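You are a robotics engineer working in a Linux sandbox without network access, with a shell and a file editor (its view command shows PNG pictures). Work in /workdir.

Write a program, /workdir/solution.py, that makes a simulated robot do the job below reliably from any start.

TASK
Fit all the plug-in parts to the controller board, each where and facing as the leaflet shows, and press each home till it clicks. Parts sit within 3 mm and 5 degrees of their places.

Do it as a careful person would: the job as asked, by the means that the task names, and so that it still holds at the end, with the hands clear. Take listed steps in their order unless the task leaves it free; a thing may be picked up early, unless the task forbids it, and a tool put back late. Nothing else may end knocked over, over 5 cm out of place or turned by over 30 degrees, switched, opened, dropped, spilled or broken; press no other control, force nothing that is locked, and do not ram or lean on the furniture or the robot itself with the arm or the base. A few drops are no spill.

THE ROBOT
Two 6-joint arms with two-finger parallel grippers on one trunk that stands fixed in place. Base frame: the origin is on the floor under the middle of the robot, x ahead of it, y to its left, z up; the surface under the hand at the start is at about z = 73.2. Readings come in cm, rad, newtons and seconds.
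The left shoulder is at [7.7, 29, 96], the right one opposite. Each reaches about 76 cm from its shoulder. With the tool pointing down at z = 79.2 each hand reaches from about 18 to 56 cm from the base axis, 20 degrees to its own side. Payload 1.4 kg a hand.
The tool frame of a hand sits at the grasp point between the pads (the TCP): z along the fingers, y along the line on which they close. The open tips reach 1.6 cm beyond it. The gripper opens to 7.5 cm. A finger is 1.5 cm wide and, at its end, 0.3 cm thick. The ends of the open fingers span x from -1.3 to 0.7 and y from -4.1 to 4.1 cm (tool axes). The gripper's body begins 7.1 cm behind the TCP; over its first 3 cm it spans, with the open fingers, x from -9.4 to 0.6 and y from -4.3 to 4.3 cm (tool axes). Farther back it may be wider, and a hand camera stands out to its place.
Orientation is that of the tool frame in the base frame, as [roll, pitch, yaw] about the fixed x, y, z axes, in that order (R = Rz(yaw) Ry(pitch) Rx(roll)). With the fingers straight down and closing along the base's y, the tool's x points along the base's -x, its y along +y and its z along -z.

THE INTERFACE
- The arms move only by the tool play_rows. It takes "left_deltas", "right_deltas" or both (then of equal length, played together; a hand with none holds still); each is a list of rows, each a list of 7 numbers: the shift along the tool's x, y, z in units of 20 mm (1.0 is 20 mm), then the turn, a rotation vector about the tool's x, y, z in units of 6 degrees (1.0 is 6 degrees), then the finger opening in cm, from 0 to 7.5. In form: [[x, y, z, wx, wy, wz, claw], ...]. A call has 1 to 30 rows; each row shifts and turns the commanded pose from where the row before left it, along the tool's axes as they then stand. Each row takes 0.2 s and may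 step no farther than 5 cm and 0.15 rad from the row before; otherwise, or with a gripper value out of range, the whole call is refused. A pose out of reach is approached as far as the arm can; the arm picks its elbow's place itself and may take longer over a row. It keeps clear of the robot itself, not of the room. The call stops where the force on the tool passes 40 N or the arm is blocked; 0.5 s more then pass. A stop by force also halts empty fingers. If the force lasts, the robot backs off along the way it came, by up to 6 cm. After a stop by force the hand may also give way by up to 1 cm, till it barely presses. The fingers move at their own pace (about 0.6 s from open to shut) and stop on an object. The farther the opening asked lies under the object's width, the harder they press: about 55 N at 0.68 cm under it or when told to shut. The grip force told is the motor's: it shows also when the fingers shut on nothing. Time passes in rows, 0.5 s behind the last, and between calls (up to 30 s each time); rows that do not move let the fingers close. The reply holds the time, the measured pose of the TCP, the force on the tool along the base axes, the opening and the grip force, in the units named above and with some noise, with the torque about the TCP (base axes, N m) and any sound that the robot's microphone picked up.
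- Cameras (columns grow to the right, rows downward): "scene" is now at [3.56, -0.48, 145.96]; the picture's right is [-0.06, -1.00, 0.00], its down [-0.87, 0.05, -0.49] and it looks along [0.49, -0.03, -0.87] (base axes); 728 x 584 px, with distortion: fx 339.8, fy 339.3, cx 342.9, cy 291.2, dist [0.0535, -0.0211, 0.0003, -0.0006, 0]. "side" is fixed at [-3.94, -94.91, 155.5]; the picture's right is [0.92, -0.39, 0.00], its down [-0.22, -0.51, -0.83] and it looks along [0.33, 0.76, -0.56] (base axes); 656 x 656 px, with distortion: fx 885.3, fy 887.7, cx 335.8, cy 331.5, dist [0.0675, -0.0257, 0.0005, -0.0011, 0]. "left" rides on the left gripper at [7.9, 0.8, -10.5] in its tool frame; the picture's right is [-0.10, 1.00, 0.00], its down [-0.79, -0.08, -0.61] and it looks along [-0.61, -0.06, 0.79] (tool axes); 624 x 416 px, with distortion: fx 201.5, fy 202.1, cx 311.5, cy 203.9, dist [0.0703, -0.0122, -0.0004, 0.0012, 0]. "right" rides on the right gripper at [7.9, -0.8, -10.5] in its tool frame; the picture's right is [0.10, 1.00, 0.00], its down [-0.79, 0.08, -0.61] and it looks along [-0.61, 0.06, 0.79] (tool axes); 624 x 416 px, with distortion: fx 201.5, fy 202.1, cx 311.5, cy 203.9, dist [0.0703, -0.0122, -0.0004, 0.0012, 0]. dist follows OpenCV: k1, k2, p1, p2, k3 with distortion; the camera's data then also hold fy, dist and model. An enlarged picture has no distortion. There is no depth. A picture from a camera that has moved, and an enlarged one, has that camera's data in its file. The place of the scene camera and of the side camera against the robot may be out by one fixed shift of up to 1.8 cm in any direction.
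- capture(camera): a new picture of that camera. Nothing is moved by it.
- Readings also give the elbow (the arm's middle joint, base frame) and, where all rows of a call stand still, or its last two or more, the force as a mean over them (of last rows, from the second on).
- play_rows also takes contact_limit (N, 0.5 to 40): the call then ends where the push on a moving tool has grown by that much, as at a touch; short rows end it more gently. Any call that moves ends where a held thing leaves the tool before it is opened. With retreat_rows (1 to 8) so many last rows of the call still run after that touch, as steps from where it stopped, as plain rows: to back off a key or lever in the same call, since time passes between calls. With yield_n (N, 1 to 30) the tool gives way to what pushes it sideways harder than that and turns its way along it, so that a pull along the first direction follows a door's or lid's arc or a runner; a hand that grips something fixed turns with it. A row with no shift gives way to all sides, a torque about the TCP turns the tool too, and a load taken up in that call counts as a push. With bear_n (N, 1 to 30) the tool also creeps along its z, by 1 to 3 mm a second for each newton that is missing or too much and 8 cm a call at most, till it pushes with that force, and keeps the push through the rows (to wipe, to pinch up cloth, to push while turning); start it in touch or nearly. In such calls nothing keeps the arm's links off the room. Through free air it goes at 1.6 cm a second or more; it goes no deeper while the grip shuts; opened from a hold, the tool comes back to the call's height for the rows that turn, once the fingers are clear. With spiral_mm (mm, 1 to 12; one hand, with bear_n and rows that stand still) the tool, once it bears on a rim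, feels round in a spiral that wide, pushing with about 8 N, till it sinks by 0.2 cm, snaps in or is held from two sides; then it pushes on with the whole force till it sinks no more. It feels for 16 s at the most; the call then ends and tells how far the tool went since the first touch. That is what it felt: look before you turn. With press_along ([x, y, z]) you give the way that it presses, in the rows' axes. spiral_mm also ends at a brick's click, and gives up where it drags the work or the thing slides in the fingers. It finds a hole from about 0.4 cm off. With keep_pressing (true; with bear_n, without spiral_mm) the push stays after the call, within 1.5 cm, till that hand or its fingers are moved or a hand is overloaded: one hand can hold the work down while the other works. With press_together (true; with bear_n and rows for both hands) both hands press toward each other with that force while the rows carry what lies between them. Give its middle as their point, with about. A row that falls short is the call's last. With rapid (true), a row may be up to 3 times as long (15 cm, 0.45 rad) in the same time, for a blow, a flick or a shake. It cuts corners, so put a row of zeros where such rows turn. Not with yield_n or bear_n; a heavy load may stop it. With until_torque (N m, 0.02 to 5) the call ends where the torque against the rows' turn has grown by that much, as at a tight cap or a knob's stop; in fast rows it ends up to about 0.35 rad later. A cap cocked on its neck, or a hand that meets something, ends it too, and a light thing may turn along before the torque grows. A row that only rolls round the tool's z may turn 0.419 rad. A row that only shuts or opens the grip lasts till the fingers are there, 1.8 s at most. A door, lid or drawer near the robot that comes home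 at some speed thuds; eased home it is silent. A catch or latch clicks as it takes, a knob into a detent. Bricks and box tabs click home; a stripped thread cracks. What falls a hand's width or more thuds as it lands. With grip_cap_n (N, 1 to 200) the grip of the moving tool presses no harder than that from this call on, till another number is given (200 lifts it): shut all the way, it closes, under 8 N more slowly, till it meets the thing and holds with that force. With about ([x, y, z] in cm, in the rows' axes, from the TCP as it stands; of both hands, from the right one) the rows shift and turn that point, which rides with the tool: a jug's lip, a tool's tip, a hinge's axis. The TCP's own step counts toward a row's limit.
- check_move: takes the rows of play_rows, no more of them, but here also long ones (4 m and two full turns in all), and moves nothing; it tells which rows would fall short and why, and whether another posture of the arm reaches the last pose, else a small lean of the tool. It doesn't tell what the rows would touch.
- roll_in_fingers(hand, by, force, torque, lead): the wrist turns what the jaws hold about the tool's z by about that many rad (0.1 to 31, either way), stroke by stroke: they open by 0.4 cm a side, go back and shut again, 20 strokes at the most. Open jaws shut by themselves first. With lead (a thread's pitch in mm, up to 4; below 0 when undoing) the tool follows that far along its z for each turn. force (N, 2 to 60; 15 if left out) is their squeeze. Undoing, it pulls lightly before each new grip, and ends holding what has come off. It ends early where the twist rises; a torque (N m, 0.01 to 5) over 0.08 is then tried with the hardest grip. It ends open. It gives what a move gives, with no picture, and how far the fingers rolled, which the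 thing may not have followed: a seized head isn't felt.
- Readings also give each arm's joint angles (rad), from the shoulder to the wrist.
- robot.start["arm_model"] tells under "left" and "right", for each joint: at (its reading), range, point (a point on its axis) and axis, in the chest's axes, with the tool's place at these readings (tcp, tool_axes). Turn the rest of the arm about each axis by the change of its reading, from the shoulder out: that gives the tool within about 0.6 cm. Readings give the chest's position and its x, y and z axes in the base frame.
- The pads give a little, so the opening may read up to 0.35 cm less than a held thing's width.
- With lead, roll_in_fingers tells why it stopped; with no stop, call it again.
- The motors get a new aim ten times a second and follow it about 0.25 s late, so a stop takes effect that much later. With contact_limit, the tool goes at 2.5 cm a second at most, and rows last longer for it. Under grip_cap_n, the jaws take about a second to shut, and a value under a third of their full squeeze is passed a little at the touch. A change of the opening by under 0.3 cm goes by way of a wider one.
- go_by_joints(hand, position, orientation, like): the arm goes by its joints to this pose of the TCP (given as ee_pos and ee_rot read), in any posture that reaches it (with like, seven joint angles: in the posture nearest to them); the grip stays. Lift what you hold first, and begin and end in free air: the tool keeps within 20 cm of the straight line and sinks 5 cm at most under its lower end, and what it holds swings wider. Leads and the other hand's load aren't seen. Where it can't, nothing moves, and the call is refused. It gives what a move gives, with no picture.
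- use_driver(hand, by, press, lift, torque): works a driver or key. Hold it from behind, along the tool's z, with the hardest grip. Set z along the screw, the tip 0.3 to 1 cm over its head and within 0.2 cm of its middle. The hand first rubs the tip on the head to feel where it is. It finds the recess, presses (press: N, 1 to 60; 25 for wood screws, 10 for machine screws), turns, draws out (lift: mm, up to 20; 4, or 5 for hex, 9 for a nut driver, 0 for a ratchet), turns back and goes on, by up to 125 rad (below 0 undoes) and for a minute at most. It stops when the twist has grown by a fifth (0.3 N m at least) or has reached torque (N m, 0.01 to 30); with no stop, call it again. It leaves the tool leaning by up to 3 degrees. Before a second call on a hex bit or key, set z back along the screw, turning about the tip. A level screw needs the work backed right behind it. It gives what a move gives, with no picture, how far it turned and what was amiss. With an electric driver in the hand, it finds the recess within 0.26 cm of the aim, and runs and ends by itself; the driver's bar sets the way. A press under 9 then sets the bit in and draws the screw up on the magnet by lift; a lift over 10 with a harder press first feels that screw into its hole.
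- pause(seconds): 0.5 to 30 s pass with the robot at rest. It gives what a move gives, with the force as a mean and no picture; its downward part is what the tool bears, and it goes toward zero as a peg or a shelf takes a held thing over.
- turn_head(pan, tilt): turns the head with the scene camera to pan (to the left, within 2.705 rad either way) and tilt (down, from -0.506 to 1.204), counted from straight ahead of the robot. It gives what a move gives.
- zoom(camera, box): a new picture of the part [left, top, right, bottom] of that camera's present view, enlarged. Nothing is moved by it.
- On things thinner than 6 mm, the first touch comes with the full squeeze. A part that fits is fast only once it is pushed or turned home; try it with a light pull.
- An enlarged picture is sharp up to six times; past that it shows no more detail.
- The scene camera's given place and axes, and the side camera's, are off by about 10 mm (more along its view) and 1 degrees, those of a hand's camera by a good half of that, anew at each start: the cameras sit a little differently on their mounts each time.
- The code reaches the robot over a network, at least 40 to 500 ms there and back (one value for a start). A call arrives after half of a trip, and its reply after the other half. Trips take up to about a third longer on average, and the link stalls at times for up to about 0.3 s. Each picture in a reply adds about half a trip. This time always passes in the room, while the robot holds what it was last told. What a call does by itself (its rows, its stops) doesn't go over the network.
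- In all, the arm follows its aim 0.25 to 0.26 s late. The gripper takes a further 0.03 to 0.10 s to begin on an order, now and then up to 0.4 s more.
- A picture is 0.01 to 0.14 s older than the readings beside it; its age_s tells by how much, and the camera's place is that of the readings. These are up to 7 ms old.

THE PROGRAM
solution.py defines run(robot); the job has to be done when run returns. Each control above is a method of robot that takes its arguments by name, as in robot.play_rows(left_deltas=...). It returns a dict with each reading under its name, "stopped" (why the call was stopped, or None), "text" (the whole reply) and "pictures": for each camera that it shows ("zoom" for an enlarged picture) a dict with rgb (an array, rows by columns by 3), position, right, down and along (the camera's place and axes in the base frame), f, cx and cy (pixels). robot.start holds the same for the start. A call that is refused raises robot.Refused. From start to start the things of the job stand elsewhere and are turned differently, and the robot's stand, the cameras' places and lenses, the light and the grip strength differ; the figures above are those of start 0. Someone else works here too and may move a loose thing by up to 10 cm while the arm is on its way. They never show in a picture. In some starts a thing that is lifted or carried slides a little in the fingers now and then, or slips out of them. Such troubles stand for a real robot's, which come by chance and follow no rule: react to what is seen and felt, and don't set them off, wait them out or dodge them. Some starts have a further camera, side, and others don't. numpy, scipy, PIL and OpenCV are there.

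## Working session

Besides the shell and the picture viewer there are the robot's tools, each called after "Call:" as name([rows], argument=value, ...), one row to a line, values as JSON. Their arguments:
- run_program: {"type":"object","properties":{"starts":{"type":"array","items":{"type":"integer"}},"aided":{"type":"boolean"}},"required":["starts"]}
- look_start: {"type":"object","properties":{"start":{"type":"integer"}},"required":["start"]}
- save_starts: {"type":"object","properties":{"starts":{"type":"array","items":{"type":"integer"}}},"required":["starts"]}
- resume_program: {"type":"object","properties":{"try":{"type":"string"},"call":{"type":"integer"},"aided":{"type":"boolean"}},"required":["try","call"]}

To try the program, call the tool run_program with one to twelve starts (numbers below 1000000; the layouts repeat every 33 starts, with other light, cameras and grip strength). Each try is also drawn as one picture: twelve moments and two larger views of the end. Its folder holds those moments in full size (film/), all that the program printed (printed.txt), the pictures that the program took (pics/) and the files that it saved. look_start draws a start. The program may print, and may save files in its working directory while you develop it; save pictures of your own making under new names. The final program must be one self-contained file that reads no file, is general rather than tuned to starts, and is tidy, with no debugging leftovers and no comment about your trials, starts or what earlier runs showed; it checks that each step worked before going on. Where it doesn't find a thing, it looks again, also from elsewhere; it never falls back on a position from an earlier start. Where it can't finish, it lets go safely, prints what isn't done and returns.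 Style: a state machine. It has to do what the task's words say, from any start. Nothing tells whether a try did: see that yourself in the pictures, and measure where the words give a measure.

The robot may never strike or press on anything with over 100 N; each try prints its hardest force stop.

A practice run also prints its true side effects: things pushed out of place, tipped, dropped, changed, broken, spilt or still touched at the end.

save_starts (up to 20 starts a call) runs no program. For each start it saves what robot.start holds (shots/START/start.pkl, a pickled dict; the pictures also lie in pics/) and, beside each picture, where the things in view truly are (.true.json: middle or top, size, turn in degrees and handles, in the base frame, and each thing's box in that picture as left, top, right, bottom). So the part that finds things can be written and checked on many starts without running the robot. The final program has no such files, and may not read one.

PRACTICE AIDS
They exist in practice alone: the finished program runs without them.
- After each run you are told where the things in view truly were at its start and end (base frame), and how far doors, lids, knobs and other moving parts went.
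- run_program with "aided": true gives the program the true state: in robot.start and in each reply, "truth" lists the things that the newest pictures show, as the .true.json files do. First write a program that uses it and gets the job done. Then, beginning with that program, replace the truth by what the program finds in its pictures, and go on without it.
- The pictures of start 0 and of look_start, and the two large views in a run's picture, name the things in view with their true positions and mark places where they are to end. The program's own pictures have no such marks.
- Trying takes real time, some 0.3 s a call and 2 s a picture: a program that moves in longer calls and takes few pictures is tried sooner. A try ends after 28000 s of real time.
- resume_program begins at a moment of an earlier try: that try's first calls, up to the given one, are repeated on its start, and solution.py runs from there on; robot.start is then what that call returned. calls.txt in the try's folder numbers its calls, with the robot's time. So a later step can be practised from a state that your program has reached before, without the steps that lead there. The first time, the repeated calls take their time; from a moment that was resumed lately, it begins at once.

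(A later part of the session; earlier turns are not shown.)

```bash
cd /workdir && cat src/plan.py
```

```text
from finder import *

# ---------------------------------------------------------------- grasps

BACK_OFF = 4.5


class Grasps:
    """Ways to hold a part: the tool's pose G in the part's frame, the middle of the pads' contact there,
    the width held, how poor the hold is, and a family number shared by those that are turned alike."""

    def __init__(self, G, contact, width, cost, family):
        self.G, self.contact, self.width, self.cost, self.family = G, contact, width, cost, family

    def __len__(self):
        return len(self.G)

    def __getitem__(self, index):
        return Grasps(*(a[index] for a in (self.G, self.contact, self.width, self.cost, self.family)))


def placed_points(T, width, points):
    """The x, y and z of gripper points for each of several tool poses and openings."""
    T = T.astype(np.float32)
    spread = T[:, :3, 1:2] * np.asarray(width, np.float32).reshape(-1, 1, 1) / 2
    return (np.concatenate([T[:, :3, :3], spread], 2) @ points.T + T[:, :3, 3:]).transpose(1, 0, 2)


def tip_places(low, high, axis, R):
    """Places of the TCP for gripping a box along an axis with the tool turned by R, more and less deep."""
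    lead = max((k for k in range(3) if k != axis), key=lambda k: abs(R[k, 2]))
    side, way = 3 - axis - lead, np.sign(R[lead, 2])
    corner = max(way * (R[lead, 0] * x + R[lead, 2] * TIP) for x in FINGER[0][1:3])
    pad = R[side] @ (-0.2, 0, TIP - 0.3)
    near = (low if way > 0 else high)[lead]
    extent = high[lead] - low[lead]
    depths = np.unique(np.minimum((0.5, 0.72, 1.0, 1.35), extent - 0.08)) if extent > 0.4 else np.array([extent, 0.5, 0.6])
    places = np.zeros((len(depths), 9, 3))
    places[..., axis] = (low[axis] + high[axis]) / 2
    places[..., lead] = near + way * (depths[:, None] - corner)
    places[..., side] = np.linspace(low[side] - 0.3, high[side] + 0.3, 9) - pad
    return places.reshape(-1, 3)


@functools.lru_cache(None)
def grasps_of(kind):
    pad = np.array([(x, 0, z) for z in np.arange(TIP - 0.04, -0.3, -0.08) for x in np.arange(*finger_section(z)[:2], 0.08)])
    found = []
    for spans, axes in kind.grips:
        low, high = np.array(spans[::2]), np.array(spans[1::2])
        for axis, step, flip in itertools.product(axes, range(24), (-1, 1)):
            across = np.eye(3)[axis]
            R = tool_frame(rot(step * math.pi / 12 * across) @ ((0, 0, -1) if axis < 2 else (0, 1, 0)), flip * across)
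            for place in tip_places(low, high, axis, R):
                touching = pad @ R.T + place
                touching = touching[np.all((touching > low) & (touching < high), axis=1)]
                area = len(touching) * 0.08 ** 2
                if area > 0.115:
                    found.append((pose(R, place), touching.mean(0), high[axis] - low[axis], 0.25 / min(area, 1.6),
                                  48 * axis + 2 * step + (flip > 0)))
    grasps = Grasps(*map(np.array, zip(*found)))
    x, y, z = placed_points(grasps.G, grasps.width + 0.1, np.vstack([TIP_POINTS, BODY_POINTS]))
    clear = np.ones(len(grasps), bool)
    for (x0, y0, z0), (x1, y1, z1) in zip(kind.model.lo, kind.model.hi):
        if min(x1 - x0, y1 - y0) > 0.1:
            clear &= ~((x > x0) & (x < x1) & (y > y0) & (y < y1) & (z > z0) & (z < z1)).any(1)
    return grasps[clear]


def reach_costs(arm, T):
    """How awkward tool poses are for an arm, the way back from them included; infinite out of its reach."""
    behind = T @ pose(None, (0, 0, -BACK_OFF))
    margin = np.minimum(*(joint_margin(arm.solve(P) - arm.errors[OFFSET]) for P in (T, behind)))
    room = np.minimum(*(body_room(arm.hand, P) for P in (T, behind)))
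    costs = 0.05 / np.maximum(margin, 0.02) + 35 * np.maximum(0.08 - margin, 0) + 0.8 * np.maximum(4 - room, 0)
    return np.where((margin > 0.012) & (room > 0.8), costs, np.inf)


def slants(T):
    """How far from upright a hand's camera looks at the fingertips, for each tool pose."""
    return np.arccos(np.clip(T[:, 2, :3] @ unit(CAMERA_PLACE - (0, 0, TIP)), -1, 1))


def clearance(relief, T, width, points, margin):
    """How high the lowest of some gripper points is above what lies within a margin of it, for each tool pose."""
    x, y, z = placed_points(T, width, points)
    return (z - relief.heights_at(x, y, margin)).min(1)


def opening_for(relief, T, width):
    """The widest opening around a part that there is room for."""
    for spare, margin in ((2.0, 0.8), (1.3, 0.5), (1.0, 0.3), (0.75, 0.3)):
        if clearance(relief, T[None], width + spare, TIP_POINTS, margin)[0] > -0.1:
            return min(width + spare, 7.5)
    return width + 0.5


# ---------------------------------------------------------------- passing a part from hand to hand

GIVER_SPARE, TAKER_SPARE = 0.6, 0.9
MEETING_TURNS = Rotation.random(4000, random_state=0).as_matrix()


def gripper_gaps(giver, taker, points):
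    """For each pair of grasps: the gap between the giver's gripper and some points of the taker's."""
    T = (np.linalg.inv(giver.G)[:, None] @ taker.G).reshape(-1, 4, 4)
    held = np.repeat(giver.width, len(taker)).astype(np.float32)[:, None]
    swept = points.copy()
    swept[:, 1] += np.where(np.abs(points[:, 1]) > 0, points[:, 3] * TAKER_SPARE / 2, 0)
    x, y, z = placed_points(T, np.tile(taker.width, len(giver)), swept)
    beside = np.abs(y) - held / 2
    beside -= np.clip(beside, 0, GIVER_SPARE / 2)
    gaps = [hull.gap(x, beside, z) for hull in FINGER_HULLS[1][:1 if points is TIP_POINTS else 3]]
    if points is not TIP_POINTS:
        gaps += [hull.gap(x, y, z) for hull in BODY_HULLS]
    return np.min([gap.min(1) for gap in gaps], axis=0).reshape(len(giver), len(taker))


def share_in_sight(model, watcher, holder):
    """How much of a part the camera of one grasp sees past the gripper of another."""
    V = inv(shifted(pose(tool_frame((-0.5, 0, 0.87), (0, 1, 0))), CAMERA_PLACE + (0, 0, -2))) @ inv(watcher.G[0])
    P = apply(V, (model.outline + model.centre) / 2)
    hulls = gripper_hulls(V @ holder.G[0], holder.width[0])
    return np.mean(np.min([hull.depths(place, P / P[:, 2:]) for hull, place in hulls], axis=0) > P[:, 2] - 1.5)


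# ---------------------------------------------------------------- what to do next with a part

class Plan:
    """An arm, its grasp, and what it does with the part then: "fit", "put" or "pass" it, with the part at the pose T."""

    def __init__(self, cost=np.inf, arm=None, grasp=None, action=None, T=None, taker=None, taken=None):
        self.cost, self.arm, self.grasp, self.action, self.T = cost, arm, grasp, action, T
        self.taker, self.taken = taker, taken


def cheapest(plans):
    return min(plans, key=lambda plan: plan.cost, default=Plan())


class Planner:
    """Finds the easiest way of bringing a part to one of its seats, or just out of the way if it isn't due."""

    PUTTING, PASSING = 2.0, 3.0

    def __init__(self, arms, bench, part, others, seats, due):
        self.arms, self.bench, self.part, self.seats, self.due = arms, bench, part, seats, due
        self.relief = bench.relief.with_things(others)
        self.seat_relief = self.relief if due else bench.relief
        self.grasps = grasps_of(part.kind)
        self.fitting = {arm: self.fit_costs(arm, self.grasps).min(0) for arm in arms}
        self.stages, self.rests, self.meetings = {}, {}, {}

    def costs(self, arm, grasps, T, relief=None):
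        """How awkward each grasp is for an arm with the part at the pose T; infinite where it can't be had."""
        relief = relief or self.relief
        tools, costs = T @ grasps.G, np.full(len(grasps), np.inf)
        k = np.flatnonzero((tools[:, 2, 2] < -0.55) & (np.abs(tools[:, 2, 1]) < 0.66))
        costs[k] = grasps.cost[k] + reach_costs(arm, tools[k])
        k = k[np.isfinite(costs[k])]
        k = k[clearance(relief, tools[k], grasps.width[k], BODY_POINTS, 0.8) > 0.4]
        tools, (x, y, z) = tools[k], placed_points(tools[k], grasps.width[k], TIP_POINTS)
        gaps = [(z - relief.heights_at(x, y, margin)).min(1) for margin in (0.1, 0.3, 0.6)]
        found = costs[k] + 0.8 * np.arccos(-np.maximum(tools[:, 2, 2], -1)) ** 2 + 1.2 * (slants(tools) - 0.82) ** 2
        found += np.where(gaps[0] > -0.03, 0, np.where(gaps[0] > -0.25, 4, np.inf)) + 1.2 * (gaps[1] < -0.03) + 0.3 * (gaps[2] < -0.03)
        found += 0.1 * np.linalg.norm((grasps.contact[k] - self.part.model.centre) @ T[:2, :3].T, axis=1)
        for hand, family in self.part.failed_grasps:
            found += (1.0 if hand is arm else 0.4) * (1.5 * (grasps.family[k] == family) + (grasps.family[k] // 48 == family // 48))
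        costs[:] = np.inf
        costs[k] = found
        return costs

    def fit_costs(self, arm, grasps):
        """The costs of pressing the part into each of its seats."""
        feet, contact = self.part.kind.feet[:, :2], grasps.contact[:, :2]
        off_centre = np.linalg.norm(contact - feet.mean(0), axis=1)
        overhang = np.linalg.norm(contact - np.clip(contact, feet.min(0), feet.max(0)), axis=1)
        edge_on = (np.abs(grasps.G[:, 1, 1]) > 0.7) * (not self.part.kind.stands)
        extra = 0.4 * off_centre + 0.6 * np.maximum(off_centre - 1, 0) + 8 * overhang + 0.3 * edge_on
        extra += np.arccos(np.clip(-grasps.G[:, 2, 2], -1, 1)) ** 2 + 50 * np.maximum(slants(grasps.G) - 0.9, 0) ** 2
        extra += 6.0 * (grasps.width < 0.3) + 4 * np.maximum(grasps.cost - 0.6, 0)
        return np.array([self.costs(arm, grasps, shifted(seat, (0, 0, -0.25)), self.seat_relief) + extra for seat in self.seats])

    def free_places(self, R):
        """Poses in which the part, tilted by R and turned about the upright, lies free on the table."""
        model, bench = self.part.model, self.bench
        free = cv2.distanceTransform((self.relief.heights < bench.table + 0.05).astype(np.uint8), cv2.DIST_L2, 3)
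        free = Relief(free * Relief.CELL)
        front = max(bench.board.T[0, 3] - 18.5, 17.5)
        middles = apply(bench.board.T, np.pad(grid((-30, -16), (31, 16), 2.0).reshape(-1, 2), ((0, 0), (0, 1))))
        middles[:, 2] = bench.table - ((model.corners - model.centre) @ R[2]).min()
        body = np.vstack([(model.outline - model.centre) * (share, 1, 1) for share in (0, 0.33, 0.67, 1)])
        places = []
        for yaw in np.arange(8) * math.pi / 4:
            turn = rz(yaw) @ R
            spots = middles[:, None] + body @ turn.T
            room = np.where(spots[..., 0] > front, free.at(spots), 0).min(1)
            for arm in self.arms:
                away = np.linalg.norm(middles[:, :2] - (31, 4 * SIDE[arm.hand]), axis=1)
                costs = np.where(room > 1.0, 2.0 / np.clip(room, 1, 5) + 0.03 * away, np.inf)
                costs += 0.2 * (middles[:, 1] * SIDE[arm.hand] < 0)
                for _ in range(2):
                    k = costs.argmin()
                    if np.isfinite(costs[k]):
                        places.append((costs[k], pose(turn, middles[k] - turn @ model.centre)))
                    costs = np.where(np.linalg.norm(middles - middles[k], axis=1) < 9, np.inf, costs)
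        return places

    def stages_for(self, rest):
        """Free places for one way of resting, each with its grasps' costs and the cost of going on from there."""
        if rest not in self.stages:
            places = self.free_places(self.part.kind.rests[rest])
            costs = {arm: np.array([self.costs(arm, self.grasps, T) for _, T in places]).reshape(-1, len(self.grasps))
                     for arm in self.arms}
            onward = np.full(len(places), 12.0)
            for arm in self.arms if places else ():
                onward = np.minimum(onward, (costs[arm] + self.fitting[arm]).min(1))
            for arm in self.arms if places and rest else ():
                onward = np.minimum(onward, costs[arm].min(1) + self.PASSING + self.PUTTING + 5)
                plan = self.passing(arm, self.grasps, costs[arm].min(0), self.fitting[arm.partner], onward.min() + 1)
                if plan.arm:
                    before = np.array([self.costs(arm, plan.grasp, T)[0] for _, T in places])
                    onward = np.minimum(onward, plan.cost + before - before.min())
            self.stages[rest] = [(T, {arm: costs[arm][k] for arm in self.arms}, self.PUTTING + cost + onward[k])
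                                 for k, (cost, T) in enumerate(places)]
        return self.stages[rest]

    def usable_rests(self, T):
        """The ways of resting to consider for a part that lay or lies at the pose T."""
        kind = self.part.kind
        nearest = int(np.argmax([rest[2] @ T[2, :3] for rest in kind.rests]))
        flattest = 1 + int(np.argmin([np.ptp(kind.model.corners @ rest[2]) for rest in kind.rests[1:]]))
        return {0, nearest} if kind.stands else {nearest or flattest, flattest}

    def put_costs(self, arm, grasps, rests):
        """For each grasp the least cost of putting the part down and going on, and the pose in which it does so."""
        stages = [stage for rest in rests for stage in self.stages_for(rest)]
        if not stages:
            return np.full(len(grasps), np.inf), [None] * len(grasps)
        costs = np.array([(known[arm] if grasps is self.grasps else self.costs(arm, grasps, shifted(T, (0, 0, 0.25)))) + onward
                          for T, known, onward in stages])
        return costs.min(0), [stages[k][0] for k in costs.argmin(0)]

    def meeting(self, giver, given, taker, taken):
        """The cost of the best pose of the part for passing it between two grasps, and that pose."""
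        key = giver.hand, given.family[0], taken.family[0]
        if key not in self.meetings:
            model, found = self.part.model, [(np.inf, None)]
            for middle in ((31, 0, 13), (37, 0, 13), (32, 0, 19), (39, 0, 19), (36, 0, 25)):
                T = np.tile(np.eye(4), (len(MEETING_TURNS), 1, 1))
                T[:, :3, :3] = MEETING_TURNS
                T[:, :3, 3] = middle - MEETING_TURNS @ model.centre + (0, 0, self.bench.table)
                A, B = T @ given.G[0], T @ taken.G[0]
                k = np.flatnonzero(((A - B)[:, 1] @ (*-WRIST_TO_TCP, 1)) * SIDE[giver.hand] > 13)
                costs = reach_costs(giver, A[k]) + reach_costs(taker, B[k]) + 0.08 * (middle[2] - 13)
                for i in np.argsort(costs)[:20]:
                    P = apply(T[k[i]], model.outline)
                    room = clearance(self.relief, np.array([A[k[i]], B[k[i]]]), 5.0, BODY_POINTS, 2.0).min()
                    if min(room, (P[:, 2] - self.relief.at(P, 2.0)).min()) > 2.5:
                        found.append((costs[i], T[k[i]]))
                        break
            self.meetings[key] = min(found, key=lambda f: f[0])
        return self.meetings[key]

    def passing(self, giver, grasps, before, after, limit):
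        """The best plan under a limit that passes the part on, given the costs before and after for each grasp."""
        def families(grasps, costs):
            groups = [np.flatnonzero((grasps.family == f) & np.isfinite(costs)) for f in np.unique(grasps.family[np.isfinite(costs)])]
            return [(costs[k].min(), grasps[k], costs[k]) for k in groups]

        pairs = [(a[0] + b[0] + self.PASSING, a[1:], b[1:]) for a in families(grasps, before) for b in families(self.grasps, after)
                 if a[1].G[0, :3, 2] @ b[1].G[0, :3, 2] < 0.6]
        best, taker = Plan(limit), giver.partner
        for least, (given, cost_given), (taken, cost_taken) in sorted(pairs, key=lambda p: p[0])[:400]:
            if least + 0.4 > best.cost:
                break
            if gripper_gaps(given[:1], taken[:1], BODY_POINTS)[0, 0] < -0.8:
                continue
            gaps = gripper_gaps(given, taken, TIP_POINTS)
            costs = np.where(gaps > 0.03, 30 * np.maximum(0.35 - gaps, 0) + 3 * np.maximum(0.7 - gaps, 0), np.inf) + cost_given[:, None] + cost_taken
            i, j = np.unravel_index(costs.argmin(), costs.shape)
            a, b, cost = given[[i]], taken[[j]], costs[i, j] + self.PASSING
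            room = gripper_gaps(a, b, BODY_POINTS)[0, 0]
            cost += 0.8 * max(2.5 - room, 0) + 2.5 * self.part.failed_passes.count((a.family[0], b.family[0]))
            if cost + 0.3 > best.cost or room < 0.8:
                continue
            awkward, T = self.meeting(giver, a, taker, b)
            cost += awkward + 3.0 * (1 - share_in_sight(self.part.model, b, a))
            if cost < best.cost:
                best = Plan(cost, giver, a, "pass", T, taker, b)
        return best if best.arm else Plan()

    def plan(self, starts, lay):
        """The best plan. starts holds arms, grasps and the costs of getting them; lay is how the part last lay."""
        plans = []
        for arm, grasps, before in starts if self.due else ():
            costs = self.fit_costs(arm, grasps) + before
            seat, k = np.unravel_index(costs.argmin(), costs.shape)
            plans.append(Plan(costs[seat, k], arm, grasps[[k]], "fit", self.seats[seat]))
        least = min(before.min() for _, _, before in starts) + min(costs.min() for costs in self.fitting.values())
        if cheapest(plans).cost < least + 3.0:
            return cheapest(plans)
        rests = self.usable_rests(lay)
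        for arm, grasps, before in starts:
            costs, places = self.put_costs(arm, grasps, rests)
            k = np.argmin(costs + before)
            plans.append(Plan(costs[k] + before[k], arm, grasps[[k]], "put", places[k]))
        for arm, grasps, before in starts:
            after = self.put_costs(arm.partner, self.grasps, rests)[0]
            after = np.minimum(after, self.fitting[arm.partner]) if self.due else after
            plans.append(self.passing(arm, grasps, before, after, cheapest(plans).cost))
        return cheapest(plans)

    def pick_up(self, bias=None):
        """The best plan from where the part lies; bias(arm, grasps) gives further costs."""
        T = self.part.T
        return self.plan([(arm, self.grasps, self.costs(arm, self.grasps, T) + (bias(arm, self.grasps) if bias else 0))
                          for arm in self.arms], T)

    def snatch(self):
        """The best plan that grips the part across whichever way there is room, to set it down in the open."""
        T, model = self.part.T, self.part.model
        points, found = apply(T, model.points(*model.edge_points(0.35)[:2])), []
        low, high = points[:, 2].min(), points[:, 2].max()
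        leans, rolls = (-0.45, -0.22, 0, 0.25, 0.5, 0.68, 0.82), (0, -0.25, 0.25, -0.45, 0.45)
        for yaw, lean, roll in itertools.product(np.arange(24) * math.pi / 12, leans, rolls):
            R = rz(yaw) @ rx(roll) @ ry(math.pi - lean)
            for aside in (-0.6, -0.3, 0.0, 0.3, 0.6):
                tip = self.part.middle + aside * rz(yaw)[:, 0]
                across = points[np.abs((points - tip) @ rz(yaw)[:, 0]) < 1.6] @ R[:, 1]
                width = np.ptp(across)
                drop = (width + 1) / 2 * abs(math.sin(roll))
                tip[2] = max(low + 0.08 + drop, high - 1.3 - drop) + 0.54 * abs(math.sin(lean))
                tip += R[:, 1] * ((across.max() + across.min()) / 2 - tip @ R[:, 1])
                if width < 6.5 and (roll == 0 or tip[2] + drop < high - 0.3):
                    found.append((inv(T) @ pose(R, tip - R @ (-0.09, 0, TIP)), model.centre, width,
                                  1.5 * abs(aside) + width + abs(lean) + 5 * abs(roll), 144 + round(12 * yaw / math.pi)))
        plans, grasps = [], Grasps(*map(np.array, zip(*found)))
        for arm in self.arms:
            costs = self.costs(arm, grasps, T)
            grasp = grasps[[costs.argmin()]]
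            plans += [Plan(costs.min() + cost + self.costs(arm, grasp, place)[0], arm, grasp, "drop", place)
                      for cost, place in self.free_places(T[:3, :3])]
        return cheapest(plans)

    def set_down(self, arm, grasp):
        """The best plan that sets a held part down, however it then lies."""
        plans = []
        for lean in (0.0, 0.4):
            for cost, place in self.free_places(ry(math.pi - lean) @ grasp.G[0, :3, :3].T):
                tool = place @ grasp.G
                place = shifted(place, (0, 0, max(0.1 - clearance(self.relief, tool, grasp.width, TIP_POINTS, 0.1)[0], 0)))
                plans.append(Plan(cost + self.costs(arm, grasp, place)[0], arm, grasp, "drop", place))
        return cheapest(plans)

    def carry_on(self, arm, grasp, lay):
        """The best plan for the part in an arm's grasp."""
        return self.plan([(arm, grasp, np.zeros(1))], lay)


# ---------------------------------------------------------------- the way out for a part that is stuck in the board

class WayOut:
    """The easiest ways between the sockets to the board's edge, in the board's frame."""

    CELL, LOW, HIGH = 0.2, np.array([-14.0, -11.0]), np.array([14.0, 11.0])
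    MOVES = [(i, j) for i in (-1, 0, 1) for j in (-1, 0, 1) if i or j]

    def __init__(self, relief, board, size):
        spots = grid(self.LOW, self.HIGH, self.CELL).transpose(1, 0, 2)
        heights = relief.at(apply(board, np.pad(spots, ((0, 0), (0, 0), (0, 1)))), 0.1) - board[2, 3]
        room = cv2.distanceTransform((heights < 0.2).astype(np.uint8), cv2.DIST_L2, 5) * self.CELL
        below = np.linalg.norm(spots[:, :, None] - STANDOFFS, axis=3).min(2)
        toll = 1 + 25 * np.maximum(1.35 - room, 0) ** 2 + 25 * np.maximum(1.8 - below, 0) ** 2
        self.costs = np.where((np.abs(spots) - BOARD.hi[0, :2]).max(2) > size + 0.6, 0.0, 1e6)
        for _ in range(150):
            for move in self.MOVES:
                self.costs = np.minimum(self.costs, np.roll(self.costs, move, (0, 1)) + toll * math.hypot(*move))

    def heading(self, point):
        """The way to go from a point."""
        start = cell = np.clip(((point[:2] - self.LOW) / self.CELL).round().astype(int), 6, np.array(self.costs.shape) - 7)
        for _ in range(5):
            if self.costs[tuple(cell)] > 0:
                cell = cell + min(self.MOVES, key=lambda move: self.costs[tuple(cell + move)])
        return unit(np.append(cell - start + 0.01 * point[:2] / (9, 6), 0))
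```

```bash
cd /workdir && cat src/moves.py
```

```text
from plan import *

# ---------------------------------------------------------------- moves and looks that the job's states share

PARK = np.array([-0.8, -0.1, 1.75, 1.25, 0.0, 0.0])
TRAVEL_HEIGHT = 9.0
UP = np.array([0.0, 0.0, 1.0])
ALL_POINTS = np.vstack([TIP_POINTS[::4], BODY_POINTS])


class Trouble(Exception):
    """A step has not worked; the job lets go and looks afresh."""


def back(T, distance):
    return T @ pose(None, (0, 0, -distance))


def alike(tools, tool):
    """Which of some tool poses a hand reaches from another one by a small move."""
    return ((tools[:, :3, :3] * tool[:3, :3]).sum((1, 2)) > 2.6) & (np.linalg.norm(tools[:, :3, 3] - tool[:3, 3], axis=1) < 4.5)


def within_limits(arm, q):
    return np.clip(q, JOINT_LOW + arm.errors[OFFSET] + 0.03, JOINT_HIGH + arm.errors[OFFSET] - 0.03)


def room_along(arm, relief, path, load):
    """The least room that a gripper and its load (points in tool axes) have along a way through joint angles."""
    tools = np.array([forward(arm.hand, a + (b - a) * s) for a, b in zip(path, path[1:])
                      for s in np.linspace(0, 1, int(np.abs(b - a).max() / 0.05) + 2)])
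    points = np.vstack([ALL_POINTS, np.pad(load, ((0, 0), (0, 1)))]).astype(np.float32)
    x, y, z = placed_points(inv(arm.partner.tool) @ tools, arm.claw, points)
    beside = np.abs(y) - arm.partner.width / 2
    gaps = [hull.gap(x, y, z) for hull in BODY_HULLS] + [hull.gap(x, beside, z) for hull in FINGER_HULLS[1]]
    return min(clearance(relief, tools, arm.claw, points, 1.0).min(), np.min(gaps), body_room(arm.hand, tools).min())


def travel(arm, relief, table, goal, load=np.zeros((0, 3)), **options):
    """Go to a tool pose, over the things on the table and round the other gripper."""
    def above(T, height):
        return within_limits(arm, arm.solve(shifted(T, UP * max(table + height - T[2, 3], 0))))

    start, end, ways = arm.joints, within_limits(arm, arm.solve(goal)), []
    for cost, height in enumerate((0, TRAVEL_HEIGHT, TRAVEL_HEIGHT + 4, TRAVEL_HEIGHT + 9)):
        a, b = above(arm.tool, height), above(goal, height)
        ways.append((cost, [a, b]))
        for extra, detour in enumerate(((0, -0.25, 0.1), (-0.25, -0.25, 0.2), (-0.5, -0.5, 0.3))):
            ways.append((cost + extra + 1.5, [a, (a + b) / 2 + (*detour, 0, 0, 0), b]))
    enough = min(2.5, *(room_along(arm, relief, [q, q], load) - 0.2 for q in (start, end)))
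    best = -np.inf, None
    for _, way in sorted(ways, key=lambda w: w[0]):
        path = [start] + [q for q in way if min(np.abs(q - start).max(), np.abs(q - end).max()) > 0.02] + [end]
        inner = [start + (path[1] - start) * min(1, 0.12 / np.abs(path[1] - start).max()), *path[1:-1],
                 end + (path[-2] - end) * min(1, 0.12 / np.abs(path[-2] - end).max())] if np.abs(end - start).max() > 0.3 else None
        room = room_along(arm, relief, path, load) - enough
        if inner is not None:
            room = min(room, room_along(arm, relief, inner, load) - min(enough + 1.0, 2.5))
        best = max(best, (room, path), key=lambda found: found[0])
        if room >= 0:
            break
    arm.move(best[1][1:], **options)


def views_of(arm, relief, point, distance):
    """Tool poses from which a hand's camera has a point before it: the easiest one, then with joints as unlike as may be."""
    views = []
    for yaw, lean, side in itertools.product(np.radians(np.arange(-150, 151, 30)), (-0.35, 0, 0.35), (-0.35, 0, 0.35)):
        R = rz(yaw) @ ry(math.pi - lean) @ rx(side)
        T = pose(R, point - R @ apply(arm.mount, (0, 0, distance)) + R[:, 0] * 4)
        q = arm.solve(T)
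        room = min(clearance(relief, T[None], 7.5, ALL_POINTS, 4.0)[0], body_room(arm.hand, T))
        if joint_margin(q) > 0.15 and room > 0.18 * distance:
            views.append((T, q))
    chosen = []
    while views and len(chosen) < 7:
        merits = [min((np.linalg.norm((q - p) * (1, 1, 1, 1, 1, 0.5)) for _, p in chosen), default=joint_margin(q) - 0.2 * abs(q[5]))
                  for _, q in views]
        chosen.append(views.pop(int(np.argmax(merits))))
    return [T for T, _ in chosen]


def at_height(camera, T, point, height, share=1.0):
    """The pose T moved along the camera's line of sight so that its point comes (a share of the way) to a height."""
    place = apply(T, point)
    sight = unit(place - camera[:3, 3])
    return shifted(T, share * sight * (place[2] - height) / max(-sight[2], 0.5))


def zoom_for(model, distance):
    return float(np.clip(0.8 * distance / (model.radius + 2.0), 2.0, 4.5))


def locate(arm, part, bench, others):
    """A part's pose as a hand's camera sees it near its expected place; None if it isn't there."""
    distance = np.linalg.norm(part.middle - arm.camera()[:3, 3])
    picture = arm.look(part.middle, zoom_for(part.model, distance))
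    camera, model, known = arm.camera(), part.model, bench.things + others
    V = inv(camera)
    start = camera @ best_shift(model, picture, V @ part.T, 1.2 * picture.f / distance)
    middle = apply(start, model.centre)
    search = Search(part.kind, picture, camera, picture.project(apply(V, middle)), bench, known)
    found = [search.polish(T, False) for T in (start, turned(start, math.pi * start[:3, 2], middle))]
    found[0].score += 0.04
    if max(s.score for s in found) < 1.25 - 0.3 * part.kind.drab or max(s.edges for s in found) < 0.72:
        sweep = Sweep(picture, camera, bench, others, distance)
        for pixel in [picture.project(apply(V, part.middle))] + list(sweep.pixels(part.kind, False))[:2]:
            search = Search(part.kind, picture, camera, pixel, bench, known)
            found.append(search.polish(search.best()[0].T, False))
            found[-1].score -= 0.06 + 0.03 * np.linalg.norm(apply(found[-1].T, model.centre) - part.middle)
    best = max(found, key=lambda s: s.score)
    part.score = best.score
    return best.T if best.score > 0.75 else None


def colour_lead(picture, model, C, other):
    """By how much area (cm2) a picture's colours agree better with a model at the pose C than at another one."""
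    corners = picture.project(np.vstack([apply(C, model.outline), apply(other, model.outline)]))
    uv = grid(corners.min(0), corners.max(0), 0.05 * picture.f / C[2, 3])
    rays, rgb = picture.rays(uv).reshape(-1, 3), picture.sample(uv).reshape(-1, 3)
    depths, boxes, _ = np.stack([model.cast(C, rays), model.cast(other, rays)], 1)
    materials = model.material[boxes.astype(int)]
    k = np.flatnonzero((boxes >= 0).all(0) & (materials[0] != materials[1]) & picture.inside(uv).ravel())
    k = k[~picture.hidden(rays[k] * depths.max(0)[k, None])]
    return 0.05 ** 2 * (likeness(colour_misfit(rgb[k], materials[:, k])).sum(1) @ (1, -1))


def turned_round(kind, picture, C):
    """A part's fit when turned half round its upright, if the picture speaks for that rather than for the pose C."""
    def fitted(T):
        return fit(kind.model, [(picture, np.eye(4))], T, (5, 3, 2, 2), (T, information(0.03, 0.2)))

    if kind.reversible:
        return None
    kept = fitted(C)
    pivots = {spans[0] + spans[1] for spans, _ in kind.grips}
    other = max((fitted(kept.T @ pose(rz(math.pi), (x, 0, 0))) for x in pivots), key=lambda got: got.support)
    lead = ((kept.support - 0.35) * kept.count - (other.support - 0.35) * other.count) / max(kept.count, other.count, 1)
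    if not kind.drab:
        lead += 0.25 * np.clip(colour_lead(picture, kind.model, kept.T, other.T), -1, 1)
    return other if lead < -0.08 and other.support > 0.4 else None


class Hold:
    """A part in an arm's fingers, with its pose C as fitted in that hand's camera.

    A picture tells the part's distance poorly. belief weighs the errors that it may have, by how the part touched down."""

    ERRORS = np.linspace(-0.8, 0.8, 81)
    UNTOUCHED = 1 / (1 + ((ERRORS + 0.05) / 0.2) ** 2) ** 1.5
    SLIPS = ([((0, 0, 0), farther) for farther in (0, -0.4, 0.4)] +
             [((0, s * angle, 0), 0) for angle in (0.1, 0.22, 0.4, 0.6) for s in (-1, 1)] +
             [(s * angle * np.eye(3)[k], 0) for angle in (0.08, 0.18) for k in (2, 0) for s in (-1, 1)])

    def __init__(self, arm, part, grasp, T):
        """T is where the part was as the fingers closed; they square it up and bring it to their middle."""
        self.arm, self.part, self.grasp, self.lay = arm, part, grasp, part.T
        P = inv(arm.tool) @ T
        contact = apply(P, grasp.contact[0])
        across = P[:3, :3] @ grasp.G[0, :3, 1]
        P = shifted(turned(P, np.cross(across, (0, 1, 0)), contact), (0, -contact[1], 0))
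        self.C = self.anchor = inv(arm.camera_on_tool()) @ P
        self.width, self.support, self.belief, self.centred = arm.width, None, self.UNTOUCHED, None

    @property
    def sight_line(self):
        return unit(apply(self.C, self.part.model.centre))

    @property
    def error(self):
        return self.ERRORS[self.belief.argmax()]

    @property
    def in_camera(self):
        return shifted(self.C, self.sight_line * self.error)

    @property
    def T(self):
        return self.arm.camera() @ self.in_camera

    @property
    def G(self):
        """The tool's pose in the part's frame."""
        return inv(self.arm.camera_on_tool() @ self.in_camera)

    @property
    def present_grasp(self):
        """The grasp as it has turned out; it counts as poorer if the part has turned in the fingers."""
        G, meant, known = self.G, self.grasp, grasps_of(self.part.kind)
        nearest = np.argmax((known.G[:, :3, :3] * G[:3, :3]).sum((1, 2)))
        cost = meant.cost + 2 * max(angle_between(G, meant.G[0]) - 0.2, 0)
        return Grasps(G[None], meant.contact, meant.width, cost, known.family[[nearest]])

    @property
    def load(self):
        return apply(inv(self.G), self.part.model.outline)

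    def touches(self, rim):
        """Take in that the pins stand on a socket's rim, in its mouth or beside it. Gives the chance of the mouth."""
        kind, V = self.part.kind, inv(rim) @ self.arm.camera()
        misses = apply(V @ self.C, kind.feet) - kind.feet + self.ERRORS[:, None, None] * (V[:3, :3] @ self.sight_line)
        sunk, aside = -misses[..., 2].min(1), np.abs(misses[..., :2]).max((1, 2))
        self.centred = 1 / (1 + (aside / 0.115) ** 6)
        on_rim = 1 / (1 + (sunk / 0.07) ** 2) ** 1.5
        entered = np.maximum(1 / (1 + ((sunk - kind.give) / 0.12) ** 4), 0.5 * (sunk > -0.04) * (sunk < kind.give))
        self.weigh(self.centred * entered + (1 - self.centred) * (on_rim + 0.1 * (sunk > 0) * (aside > 0.25)))
        return self.centred @ self.belief / self.belief.sum()

    def weigh(self, likelihood):
        belief = self.belief * (likelihood + 0.02)
        self.belief = 0.97 * belief / belief.max() + 0.03 * self.UNTOUCHED

    def firmness(self, turn, shift):
        """The information that the pads give: they let the part turn and slide only in their own plane."""
        R, wobble = np.kron(np.eye(2), self.arm.camera_on_tool()[:3, :3]), 0.015 + 0.004 * self.part.model.radius
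        return R.T @ information((wobble, turn, wobble), (shift, 0.08, shift)) @ R

    def see(self, picture):
        """Follow the part in a picture of its hand's camera. False if it isn't in the fingers."""
        model = self.part.model
        best = fit(model, [(picture, np.eye(4))], self.C, (7, 4, 3, 2, 2), (self.anchor, self.firmness(0.03, 0.15)))
        if self.support is None or best.support < 0.85 * self.support:
            for got in self.slipped(picture):
                if got.support > best.support + 0.04 and got.count > 0.5 * best.count:
                    best, self.anchor, self.belief = got, got.T, self.UNTOUCHED
                if best.support > 0.75:
                    break
            if self.support is None:
                self.anchor = best.T
            other = turned_round(self.part.kind, picture, best.T)
            if other is not None:
                F, grasp = inv(other.T) @ best.T, self.grasp
                self.grasp = Grasps(F @ grasp.G, apply(F, grasp.contact), grasp.width, grasp.cost, grasp.family)
                best, self.anchor, self.belief, self.lay = other, other.T, self.UNTOUCHED, self.lay @ inv(F)
            self.support = best.support
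        self.C = best.T
        picture.blockers.append((model, self.C))
        return best.support > 0.33 and self.arm.holds(self.width)

    def slipped(self, picture):
        """The part's fits to a picture from the ways in which it may have slipped."""
        model, views, tool = self.part.model, [(picture, np.eye(4))], inv(self.arm.camera_on_tool())[:3, :3]
        contact, wide = apply(self.C, self.grasp.contact[0]), np.clip(0.008 * model.radius * picture.f, 7, 22)
        for turn, farther in self.SLIPS:
            start = shifted(turned(self.C, tool @ turn, contact), farther * self.sight_line)
            if model.radius < 4:
                start = best_shift(model, picture, start, 0.05 * picture.f)
                start = shifted(start, -tool[:, 1] * (tool[:, 1] @ (apply(start, self.grasp.contact[0]) - contact)) * 0.5)
            yield fit(model, views, start, (wide, 0.6 * wide, 0.4 * wide, 3, 2, 2), (start, self.firmness(0.08, 0.25)))


def passed_in(picture, C, hold, reach):
    """The fitted pose of a part that the other hand holds, within reach of the pose C in this picture."""
    model, fingers = hold.part.model, picture.blockers
    picture.blockers = fingers + gripper_hulls(C @ hold.G, hold.arm.width)
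    C = best_shift(model, picture, C, reach * picture.f / 17)
    picture.blockers = fingers + gripper_hulls(C @ hold.G, hold.arm.width)
    return fit(model, [(picture, np.eye(4))], C, (7, 4, 3, 2, 2), (C, information(0.02, 0.25)))


def board_in(model, picture, C, place, reach):
    """The board's fitted pose in a hand's picture. It is turned as in C, with its point place likely within reach of there."""
    fits = []
    for radius in np.array([reach, 1.5]) * picture.f / apply(C, place)[2]:
        start = shifted(C, apply(best_shift(model, picture, C, radius), place) - apply(C, place))
        fits.append(fit(model, [(picture, np.eye(4))], start, (6, 4, 2.5, 2), (start, information(0.005, 0.25))))
        if fits[-1].support > 0.5:
            break
    return max(fits, key=lambda got: got.support)


def land(arm, carried, rim, span):
    """Bring a pose that rides on the tool over the pose rim with the wrist, then lower it with the shoulder alone
    and press lightly. A turn about the upright counts by span. Gives the joint angles at the touch."""
    def outlook():
        T = arm.tool @ carried
        J, axes = point_jacobian(arm.hand, arm.joints, T[:3, 3]), arm_chain(arm.hand, arm.joints)[2]
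        J = np.vstack([J, span * axes[:, 2]])
        off = np.append(T[:3, 3] - rim[:3, 3], span * rotvec(T @ inv(rim))[2])
        fall = J[:, 1] / J[2, 1]
        return (off - fall * off[2])[[0, 1, 3]], (J - np.outer(fall, J[2]))[[0, 1, 3]], off[2] / J[2, 1], J[2, 1]

    def wanted():
        miss, slide = outlook()[:2]
        change = np.zeros(6)
        change[3:] = np.linalg.solve(slide[:, 3:], -miss)
        return np.where(np.abs(change) * np.linalg.norm(slide, axis=0) > 0.045, change, 0)

    arm.creep(wanted, 6)
    height, rate = outlook()[2:]
    q = arm.joints - height * np.eye(6)[1]
    aims = np.tile(arm.stance.read + np.clip(arm.aim - arm.stance.read, *(0.6 * arm.lag)), (4, 1))
    aims[:, 1] = arm.motor_angles(q)[1] + arm.lead(q, np.ones(6))[1] + np.linspace(height, -0.5 / rate, 5)[1:]
    arm.play(aims)
    arm.push(q, (arm.tool @ carried)[:3, 3], -7 * UP)
    return q
```

```bash
cd /workdir && cat src/arms.py
```

```text
from things import *

# ---------------------------------------------------------------- an arm: its errors, its moves and its camera

STIFFNESS = np.array([80.0, 80.0, 80.0, 10.0, 10.0, 10.0])
FRICTION_LAG = np.array([0.0085, 0.027, 0.019, 0.02, 0.017, 0.016])
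LAG_BIAS = np.array([0.0, -0.004, -0.003, 0.0, 0.0, 0.0])
FLEX = 0.055
LINK_WEIGHTS = np.array([13.7, 9.8, 4.4, 3.9, 5.9])
HAND_PICTURE = np.array([624, 416])
# An arm's errors: joint offsets, play against the motor's pull, sag per N m, the camera's turn about the TCP, the TCP's shift.
OFFSET, PLAY, SAG, TURN, SHIFT = (slice(a, b) for a, b in ((0, 6), (6, 12), (12, 18), (18, 21), (21, 24)))
ERROR_MEAN = np.concatenate([np.zeros(6), [0.0025, 0.0, 0.0, 0.0, 0.001, 0.0003],
                             [0, 0.0008, 0.0005, 0.004, 0.004, 0], np.zeros(6)])
ERROR_SPREAD = np.concatenate([[0.015, 0.015, 0.02, 0.05, 0.05, 0.06], np.full(6, 0.001),
                               [1e-6, 0.0006, 0.0006, 0.004, 0.004, 1e-6], np.full(3, 0.012), np.full(3, 0.1)])


def gravity_torque(hand, q):
    T, points, axes = arm_chain(hand, q)
    centres = np.vstack([(points[1:4] + points[2:5]) / 2, points[4], apply(T, (-4.4, 0, -9))])
    arm = centres[None] - points[:, None]
    torque = (axes[:, None, 1] * arm[..., 0] - axes[:, None, 0] * arm[..., 1]) * LINK_WEIGHTS / 100
    return np.triu(torque, -1).sum(1)


def point_jacobian(hand, q, point):
    """How a point that rides on the tool (base frame) moves with each joint; 3 x 6."""
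    _, points, axes = arm_chain(hand, q)
    return np.cross(axes, point - points).T


class Stance:
    """What an arm's motors read at one moment, and what they were told."""

    def __init__(self, hand, read, aim):
        self.hand, self.read, self.aim = hand, read, aim
        self.pull = np.tanh((aim - read) / (0.7 * FRICTION_LAG))
        self.load = gravity_torque(hand, read)

    def joints(self, errors):
        give = errors[PLAY] * self.pull + FLEX * (self.aim - self.read)
        return self.read + errors[OFFSET] - give + errors[SAG] * self.load

    def tool(self, errors):
        return forward(self.hand, self.joints(errors)) @ pose(None, errors[SHIFT])


class Arm:
    """One arm. Its joint angles and poses are the true ones, as far as its errors are known."""

    def __init__(self, robot, hand):
        self.robot, self.hand, self.partner = robot, hand, None
        self.errors = ERROR_MEAN.copy()
        self.lag = LAG_BIAS + [-FRICTION_LAG, FRICTION_LAG]
        self.claw, self.adrift, self.sounds = 7.5, False, ""
        self.told = read_pose(robot.start, hand)
        self.aim = inverse(hand, self.told)
        self.hear(robot.start)
        own = robot.start["pictures"][hand]
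        self.lens = own["f"], np.array([own["cx"], own["cy"]])
        self.mount = self.told_mount = inv(self.told) @ Picture.of(own).T
        self.gains = 1.0

    def hear(self, reply):
        self.reply = reply
        self.sounds += str(reply.get("heard", ""))
        coarse, fine = joints_of(reply, self.hand), inverse(self.hand, read_pose(reply, self.hand))
        self.stance = Stance(self.hand, fine if np.abs(fine - coarse).max() < 0.004 else coarse, self.aim)
        self.width = reply[self.hand + "_gripper_width"]

    @property
    def joints(self):
        return self.stance.joints(self.errors)

    @property
    def tool(self):
        return self.stance.tool(self.errors)

    def camera_on_tool(self, errors=None):
        return pose(rot((self.errors if errors is None else errors)[TURN])) @ self.mount

    def camera(self, stance=None, errors=None):
        errors = self.errors if errors is None else errors
        return (stance or self.stance).tool(errors) @ self.camera_on_tool(errors)

    def solve(self, T):
        return inverse(self.hand, T @ pose(None, -self.errors[SHIFT]), LEAST_BEND)

    def motor_angles(self, q):
        return q - self.errors[OFFSET] - self.errors[SAG] * gravity_torque(self.hand, q)

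    def load_lag(self, q):
        """How much more than usual the shoulder lags under its load."""
        return 0.002 * (gravity_torque(self.hand, q)[1] - 8.5) * np.eye(6)[1]

    def lead(self, q, way):
        """How far the aim must lie beyond the joints to keep them going the given ways (-1 or 1 each)."""
        return (1 + FLEX) * np.where(way > 0, self.lag[1], self.lag[0]) + (self.errors[PLAY] + self.load_lag(q)) * way

    def rows_to(self, aims, claws):
        """The rows that give the motors these aims."""
        rows, told, last = [], self.told, self.aim
        for aim, opening in zip(aims, claws):
            aim = np.clip(aim, JOINT_LOW + 0.01, JOINT_HIGH - 0.01)
            aim[2] = max(aim[2], 0.12 - FOREARM_BEND)
            n = int((np.abs(aim - last) @ (55, 55, 50, 25, 18, 5)) / 14.5 + np.abs(aim - last).sum() / 1.5) + 1
            n = max(n, int(angle_between(forward(self.hand, aim), told) / 0.36) + 1)
            for k in range(1, n + 1):
                T = forward(self.hand, last + (aim - last) * k / n)
                step, told = inv(told) @ T, T
                rows.append([*(step[:3, 3] / 2).tolist(), *(rotvec(step) / math.radians(6)).tolist(), float(opening)])
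            last = aim
        return rows, last

    def play(self, aims, claw=None, **options):
        """Give the motors these aims, a row each."""
        claws = np.broadcast_to(self.claw if claw is None else claw, len(aims))
        rows, self.aim = self.rows_to(aims, claws)
        self.told, self.claw = forward(self.hand, self.aim), float(claws[-1])
        if any(np.linalg.norm(row[:3]) > 2.45 or np.linalg.norm(row[3:6]) > 1.4 for row in rows):
            options["rapid"] = True
        for k in range(0, len(rows), 30):
            reply = self.robot.play_rows(**{self.hand + "_deltas": rows[k:k + 30]}, **options)
            if reply["stopped"] or "out of reach" in reply["text"]:
                self.halted(reply)
                if reply["stopped"]:
                    self.partner.halted(reply)
                else:
                    self.jump(self.aim + self.lag.mean(0))
                break
            self.hear(reply)

    def halted(self, reply):
        """Take in that the robot has set the commanded pose to the measured one."""
        self.told, self.aim, self.adrift = read_pose(reply, self.hand), joints_of(reply, self.hand), True
        self.hear(reply)

    def allows(self, path):
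        """Whether the robot would let the arm go through these joint angles."""
        rows = self.rows_to([self.motor_angles(q) for q in path], [self.claw] * len(path))[0]
        return len(rows) > 30 or "would fall short" not in self.robot.check_move(**{self.hand + "_deltas": rows})["text"]

    def jump(self, aim):
        """Go to an aim by the robot's own planner, if it can; that also puts the commanded pose beyond doubt."""
        T = forward(self.hand, aim)
        try:
            reply = self.robot.go_by_joints(hand=self.hand, position=T[:3, 3].tolist(),
                                            orientation=Rotation.from_matrix(T[:3, :3]).as_euler("xyz").tolist())
        except self.robot.Refused:
            return
        self.aim, self.told, self.adrift = np.array(aim, float), T, False
        self.hear(reply)

    def move(self, path, claw=None, pace=1.0, rest=1, **options):
        """Go through the joint angles of a path, leading each joint by its friction, and ease to rest."""
        q, aims = self.joints, []
        begin, lead = q, np.clip(self.aim - self.motor_angles(q), *(0.6 * self.lag))
        for goal in path:
            A, B = forward(self.hand, q), forward(self.hand, goal)
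            n = int(max(np.linalg.norm(B[:3, 3] - A[:3, 3]) / 4.5, np.abs(goal - q).max() / 0.2) / pace) + 1
            way = np.where(np.abs(goal - q) > 0.002, np.sign(goal - q), 0)
            lead = np.where(way == 0, lead, self.lead(goal, way))
            steps = np.append(np.arange(1, n), n - np.array((0.4, 0.1, 0) if rest and goal is path[-1] else (0,)))
            aims += [self.motor_angles(q + (goal - q) * k / n) + lead for k in steps]
            begin, q = q, goal
        self.play(aims + aims[-1:] * rest, claw, **options)
        self.learn_lag(np.where(np.abs(q - begin) > 0.01, way, 0) * (rest > 0))

    def creep(self, wanted, tries=10):
        """Nudge single joints till wanted(), the change that each still needs, is zero. True if it got there."""
        extra = np.zeros(6)
        for _ in range(tries):
            change, q = wanted(), self.joints
            if not change.any():
                return True
            way = np.sign(change)
            extra = np.where(extra * way > 0, extra, 0)
            easy = self.stance.read + np.clip(self.aim - self.stance.read, *(0.6 * self.lag))
            aim = np.where(way == 0, easy, self.motor_angles(q + change) + self.lead(q, way) + extra)
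            self.play([aim, aim])
            extra = np.where((self.joints - q) * way < 0.4 * np.abs(change), extra + 0.0025 * way, 0)
        return not wanted().any()

    def push(self, q, point, force, rows=2):
        """Exert a force (base axes) at a point, about the joint angles q."""
        torque = point_jacobian(self.hand, q, point).T @ np.asarray(force, float) / 100
        aim = self.motor_angles(q) + self.lag.mean(0) + torque / STIFFNESS
        self.play([(self.aim + aim) / 2] + [aim] * rows)

    def reach(self, goal, within=np.inf, **options):
        """Go straight to a tool pose, and make up for a miss of more than so much, with the wrist where it can."""
        def wanted():
            miss, changes = goal[:3, 3] - self.tool[:3, 3], []
            J = point_jacobian(self.hand, self.joints, self.tool[:3, 3])
            for joints in ([], [3, 4], [1, 3, 4], [2, 3, 4], [0, 3, 4]):
                used = J * np.isin(range(6), joints)
                change = np.linalg.solve(used.T @ used + 3 * np.eye(6), used.T @ miss)
                left = np.linalg.norm(miss - J @ change)
                changes.append((left + 10 * np.abs(change).max(), change))
                if left < within and len(joints) < 3:
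                    changes = changes[-1:]
                    break
            change = min(changes, key=lambda c: c[0])[1]
            return np.where(np.abs(change) * np.linalg.norm(J, axis=0) > 0.05, change, 0)

        self.move(self.line(goal), **options)
        if within < np.inf and np.linalg.norm(self.tool[:3, 3] - goal[:3, 3]) > 0.7:
            self.move([self.solve(goal)])
        self.creep(wanted, 3)

    def learn_lag(self, way):
        lag = self.aim - self.stance.read - self.load_lag(self.joints) * way
        for j in np.flatnonzero(way):
            if 0.3 < lag[j] * way[j] / FRICTION_LAG[j] < 2.0:
                self.lag[int(way[j] > 0), j] += 0.15 * (lag[j] - self.lag[int(way[j] > 0), j])

    def line(self, goal, step=1.5):
        """Joint angles along the straight way to a tool pose."""
        start = self.tool
        n = int(max(np.linalg.norm(goal[:3, 3] - start[:3, 3]) / step, angle_between(start, goal) / 0.1)) + 1
        return [self.solve(blend(start, goal, k / n)) for k in range(1, n + 1)]

    def grip(self, claw, rows=3, **options):
        self.play([self.aim] * rows, claw, **options)

    def holds(self, width):
        """Whether the fingers have stopped on something of about this width."""
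        return max(width - 0.6, 0.25 * width) < self.width < width + 0.5

    def look(self, target=None, zoom=3.0):
        """An enlarged picture of the hand's camera around a point (base frame), with the fingers as blockers."""
        f, centre = self.lens
        if target is not None:
            P = apply(inv(self.camera()), target)
            centre = centre + f * P[:2] / P[2]
        half = HAND_PICTURE / zoom / 2
        centre = np.clip(centre, half, HAND_PICTURE - half)
        frame = np.concatenate([centre - half, centre + half]).round().astype(int).tolist()
        reply = self.robot.zoom(camera=self.hand, box=frame)
        self.sounds += str(reply.get("heard", ""))
        picture = Picture.of(reply["pictures"]["zoom"])
        picture.balance(self.gains)
        self.stance = Stance(self.hand, inverse(self.hand, picture.T @ inv(self.told_mount)), self.aim)
        picture.stance, picture.width = self.stance, self.width
        self.add_fingers(picture)
        return picture

    def add_fingers(self, picture):
        hulls = gripper_hulls(inv(self.camera_on_tool()), picture.width)
        picture.blockers = hulls[:1] + hulls[len(BODY_HULLS):]

    def find_fingers(self, pictures):
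        """Correct the camera's place on the tool by where the open fingers lie in these pictures."""
        ends = np.repeat(FINGER_OUTLINE[:-1], 4, axis=0)
        along = np.repeat(np.diff(FINGER_OUTLINE, axis=0), 4, axis=0)
        outline = ends + along * np.tile((0.15, 0.38, 0.62, 0.85), len(FINGER_OUTLINE) - 1)[:, None]
        V = inv(self.mount)
        sets = []
        for picture in pictures:
            for side in (-1, 1):
                Q = apply(V, outline * (1, side, 1) + (0, side * picture.width / 2, 0))
                t = picture.project(Q + 0.01 * (along * (1, side, 1)) @ V[:3, :3].T) - picture.project(Q)
                sets.append((picture, Q, side * t[:, ::-1] * (-1, 1) / np.linalg.norm(t, axis=1, keepdims=True)))

        def contrast(shifts):
            total = 0.0
            for picture, Q, inward in sets:
                uv = picture.project(Q + shifts[:, None])
                outside, inside = (picture.sample(uv + s * gap * inward) for s in (-1, 1))
                dark = 1 / (1 + (inside.max(-1) / 130) ** 6) / (1 + (np.ptp(inside, axis=-1) / 30) ** 4)
                step = np.linalg.norm(outside - inside, axis=-1)
                total = total + (dark * step / (step + 40)).mean(1)
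            return total / len(sets)

        shift = np.zeros(3)
        for spans, counts in (((1.2, 1.2, 1.8), (25, 25, 13)), ((0.12, 0.12, 0.36), (9, 9, 13)), ((0.04, 0.04, 0.1), (9, 9, 11))):
            gap = max(1.5, 1.2 * spans[0] / counts[0] * pictures[0].f / 13)
            grid = np.stack(np.meshgrid(*(np.linspace(-s, s, n) for s, n in zip(spans, counts))), -1).reshape(-1, 3)
            scores = contrast(shift + grid)
            shift = shift + grid[np.argmax(scores)]
        self.mount = inv(shifted(V, shift))
        return scores.max(), shift


class Calibration:
    """The board's pose and both arms' errors, fitted to all sights of the board from the hands."""

    def __init__(self, arms, board):
        self.arms, self.first_guess, self.board, self.sights = arms, board, board, []
        self.state = np.zeros(4 + 24 * len(arms))
        self.spread = np.concatenate([(0.015, 1.5, 1.5, 0.3)] + [ERROR_SPREAD] * len(arms))

    def add(self, arm, picture, fitted):
        """Take in the board's fitted pose in a hand's picture."""
        doubt = 4 * np.linalg.inv(fitted.information + 1e-6 * np.eye(6))
        doubt += np.linalg.inv(information(0.0015, 0.035))
        self.sights.append((arm, picture.stance, fitted.T, np.linalg.cholesky(np.linalg.inv(doubt)).T))
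        self.solve()

    def fix_board(self):
        """Keep the board's pose as it is from now on."""
        self.first_guess, self.state[:4], self.spread[:4] = self.board, 0.0, 1e-4

    def solve(self):
        for _ in range(3):
            H = np.diag(1 / self.spread ** 2)
            b = -H @ self.state
            for arm, stance, seen, weight in self.sights:
                miss, J = self.system(arm, stance, seen)
                miss, J = weight @ miss, weight @ J
                trust = 1 / (1 + miss @ miss / 40)
                H += trust * J.T @ J
                b += trust * J.T @ miss
            self.state += np.linalg.solve(H, b)
            self.board = pose(rz(self.state[0]) @ self.first_guess[:3, :3], self.first_guess[:3, 3] + self.state[1:4])
            for k, arm in enumerate(self.arms):
                arm.errors = ERROR_MEAN + self.state[4 + 24 * k:28 + 24 * k]

    def system(self, arm, stance, seen):
        """How far the board is seen from where it is expected, and how that expectation changes with the state."""
        flange, points, axes = arm_chain(arm.hand, stance.joints(arm.errors))
        tool = flange @ pose(None, arm.errors[SHIFT])
        V = inv(tool @ arm.camera_on_tool())
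        centre = apply(self.board, BOARD.centre)

        def turns(axes, points):
            return np.hstack([axes, np.cross(axes, centre - points)]).T

        joints, R = turns(axes, points), tool[:3, :3]
        J = np.zeros((6, len(self.state)))
        J[:, :1] = turns(np.array([[0.0, 0.0, 1.0]]), self.board[:3, 3])
        J[3:, 1:4] = np.eye(3)
        k = 4 + 24 * self.arms.index(arm)
        J[:, k:k + 24] = -np.hstack([joints, -joints * stance.pull, joints * stance.load, turns(R.T, tool[:3, 3]),
                                     np.vstack([np.zeros((3, 3)), R])])
        return pose_error(seen, V @ self.board, BOARD.centre), np.vstack([V[:3, :3] @ J[:3], V[:3, :3] @ J[3:]])
```

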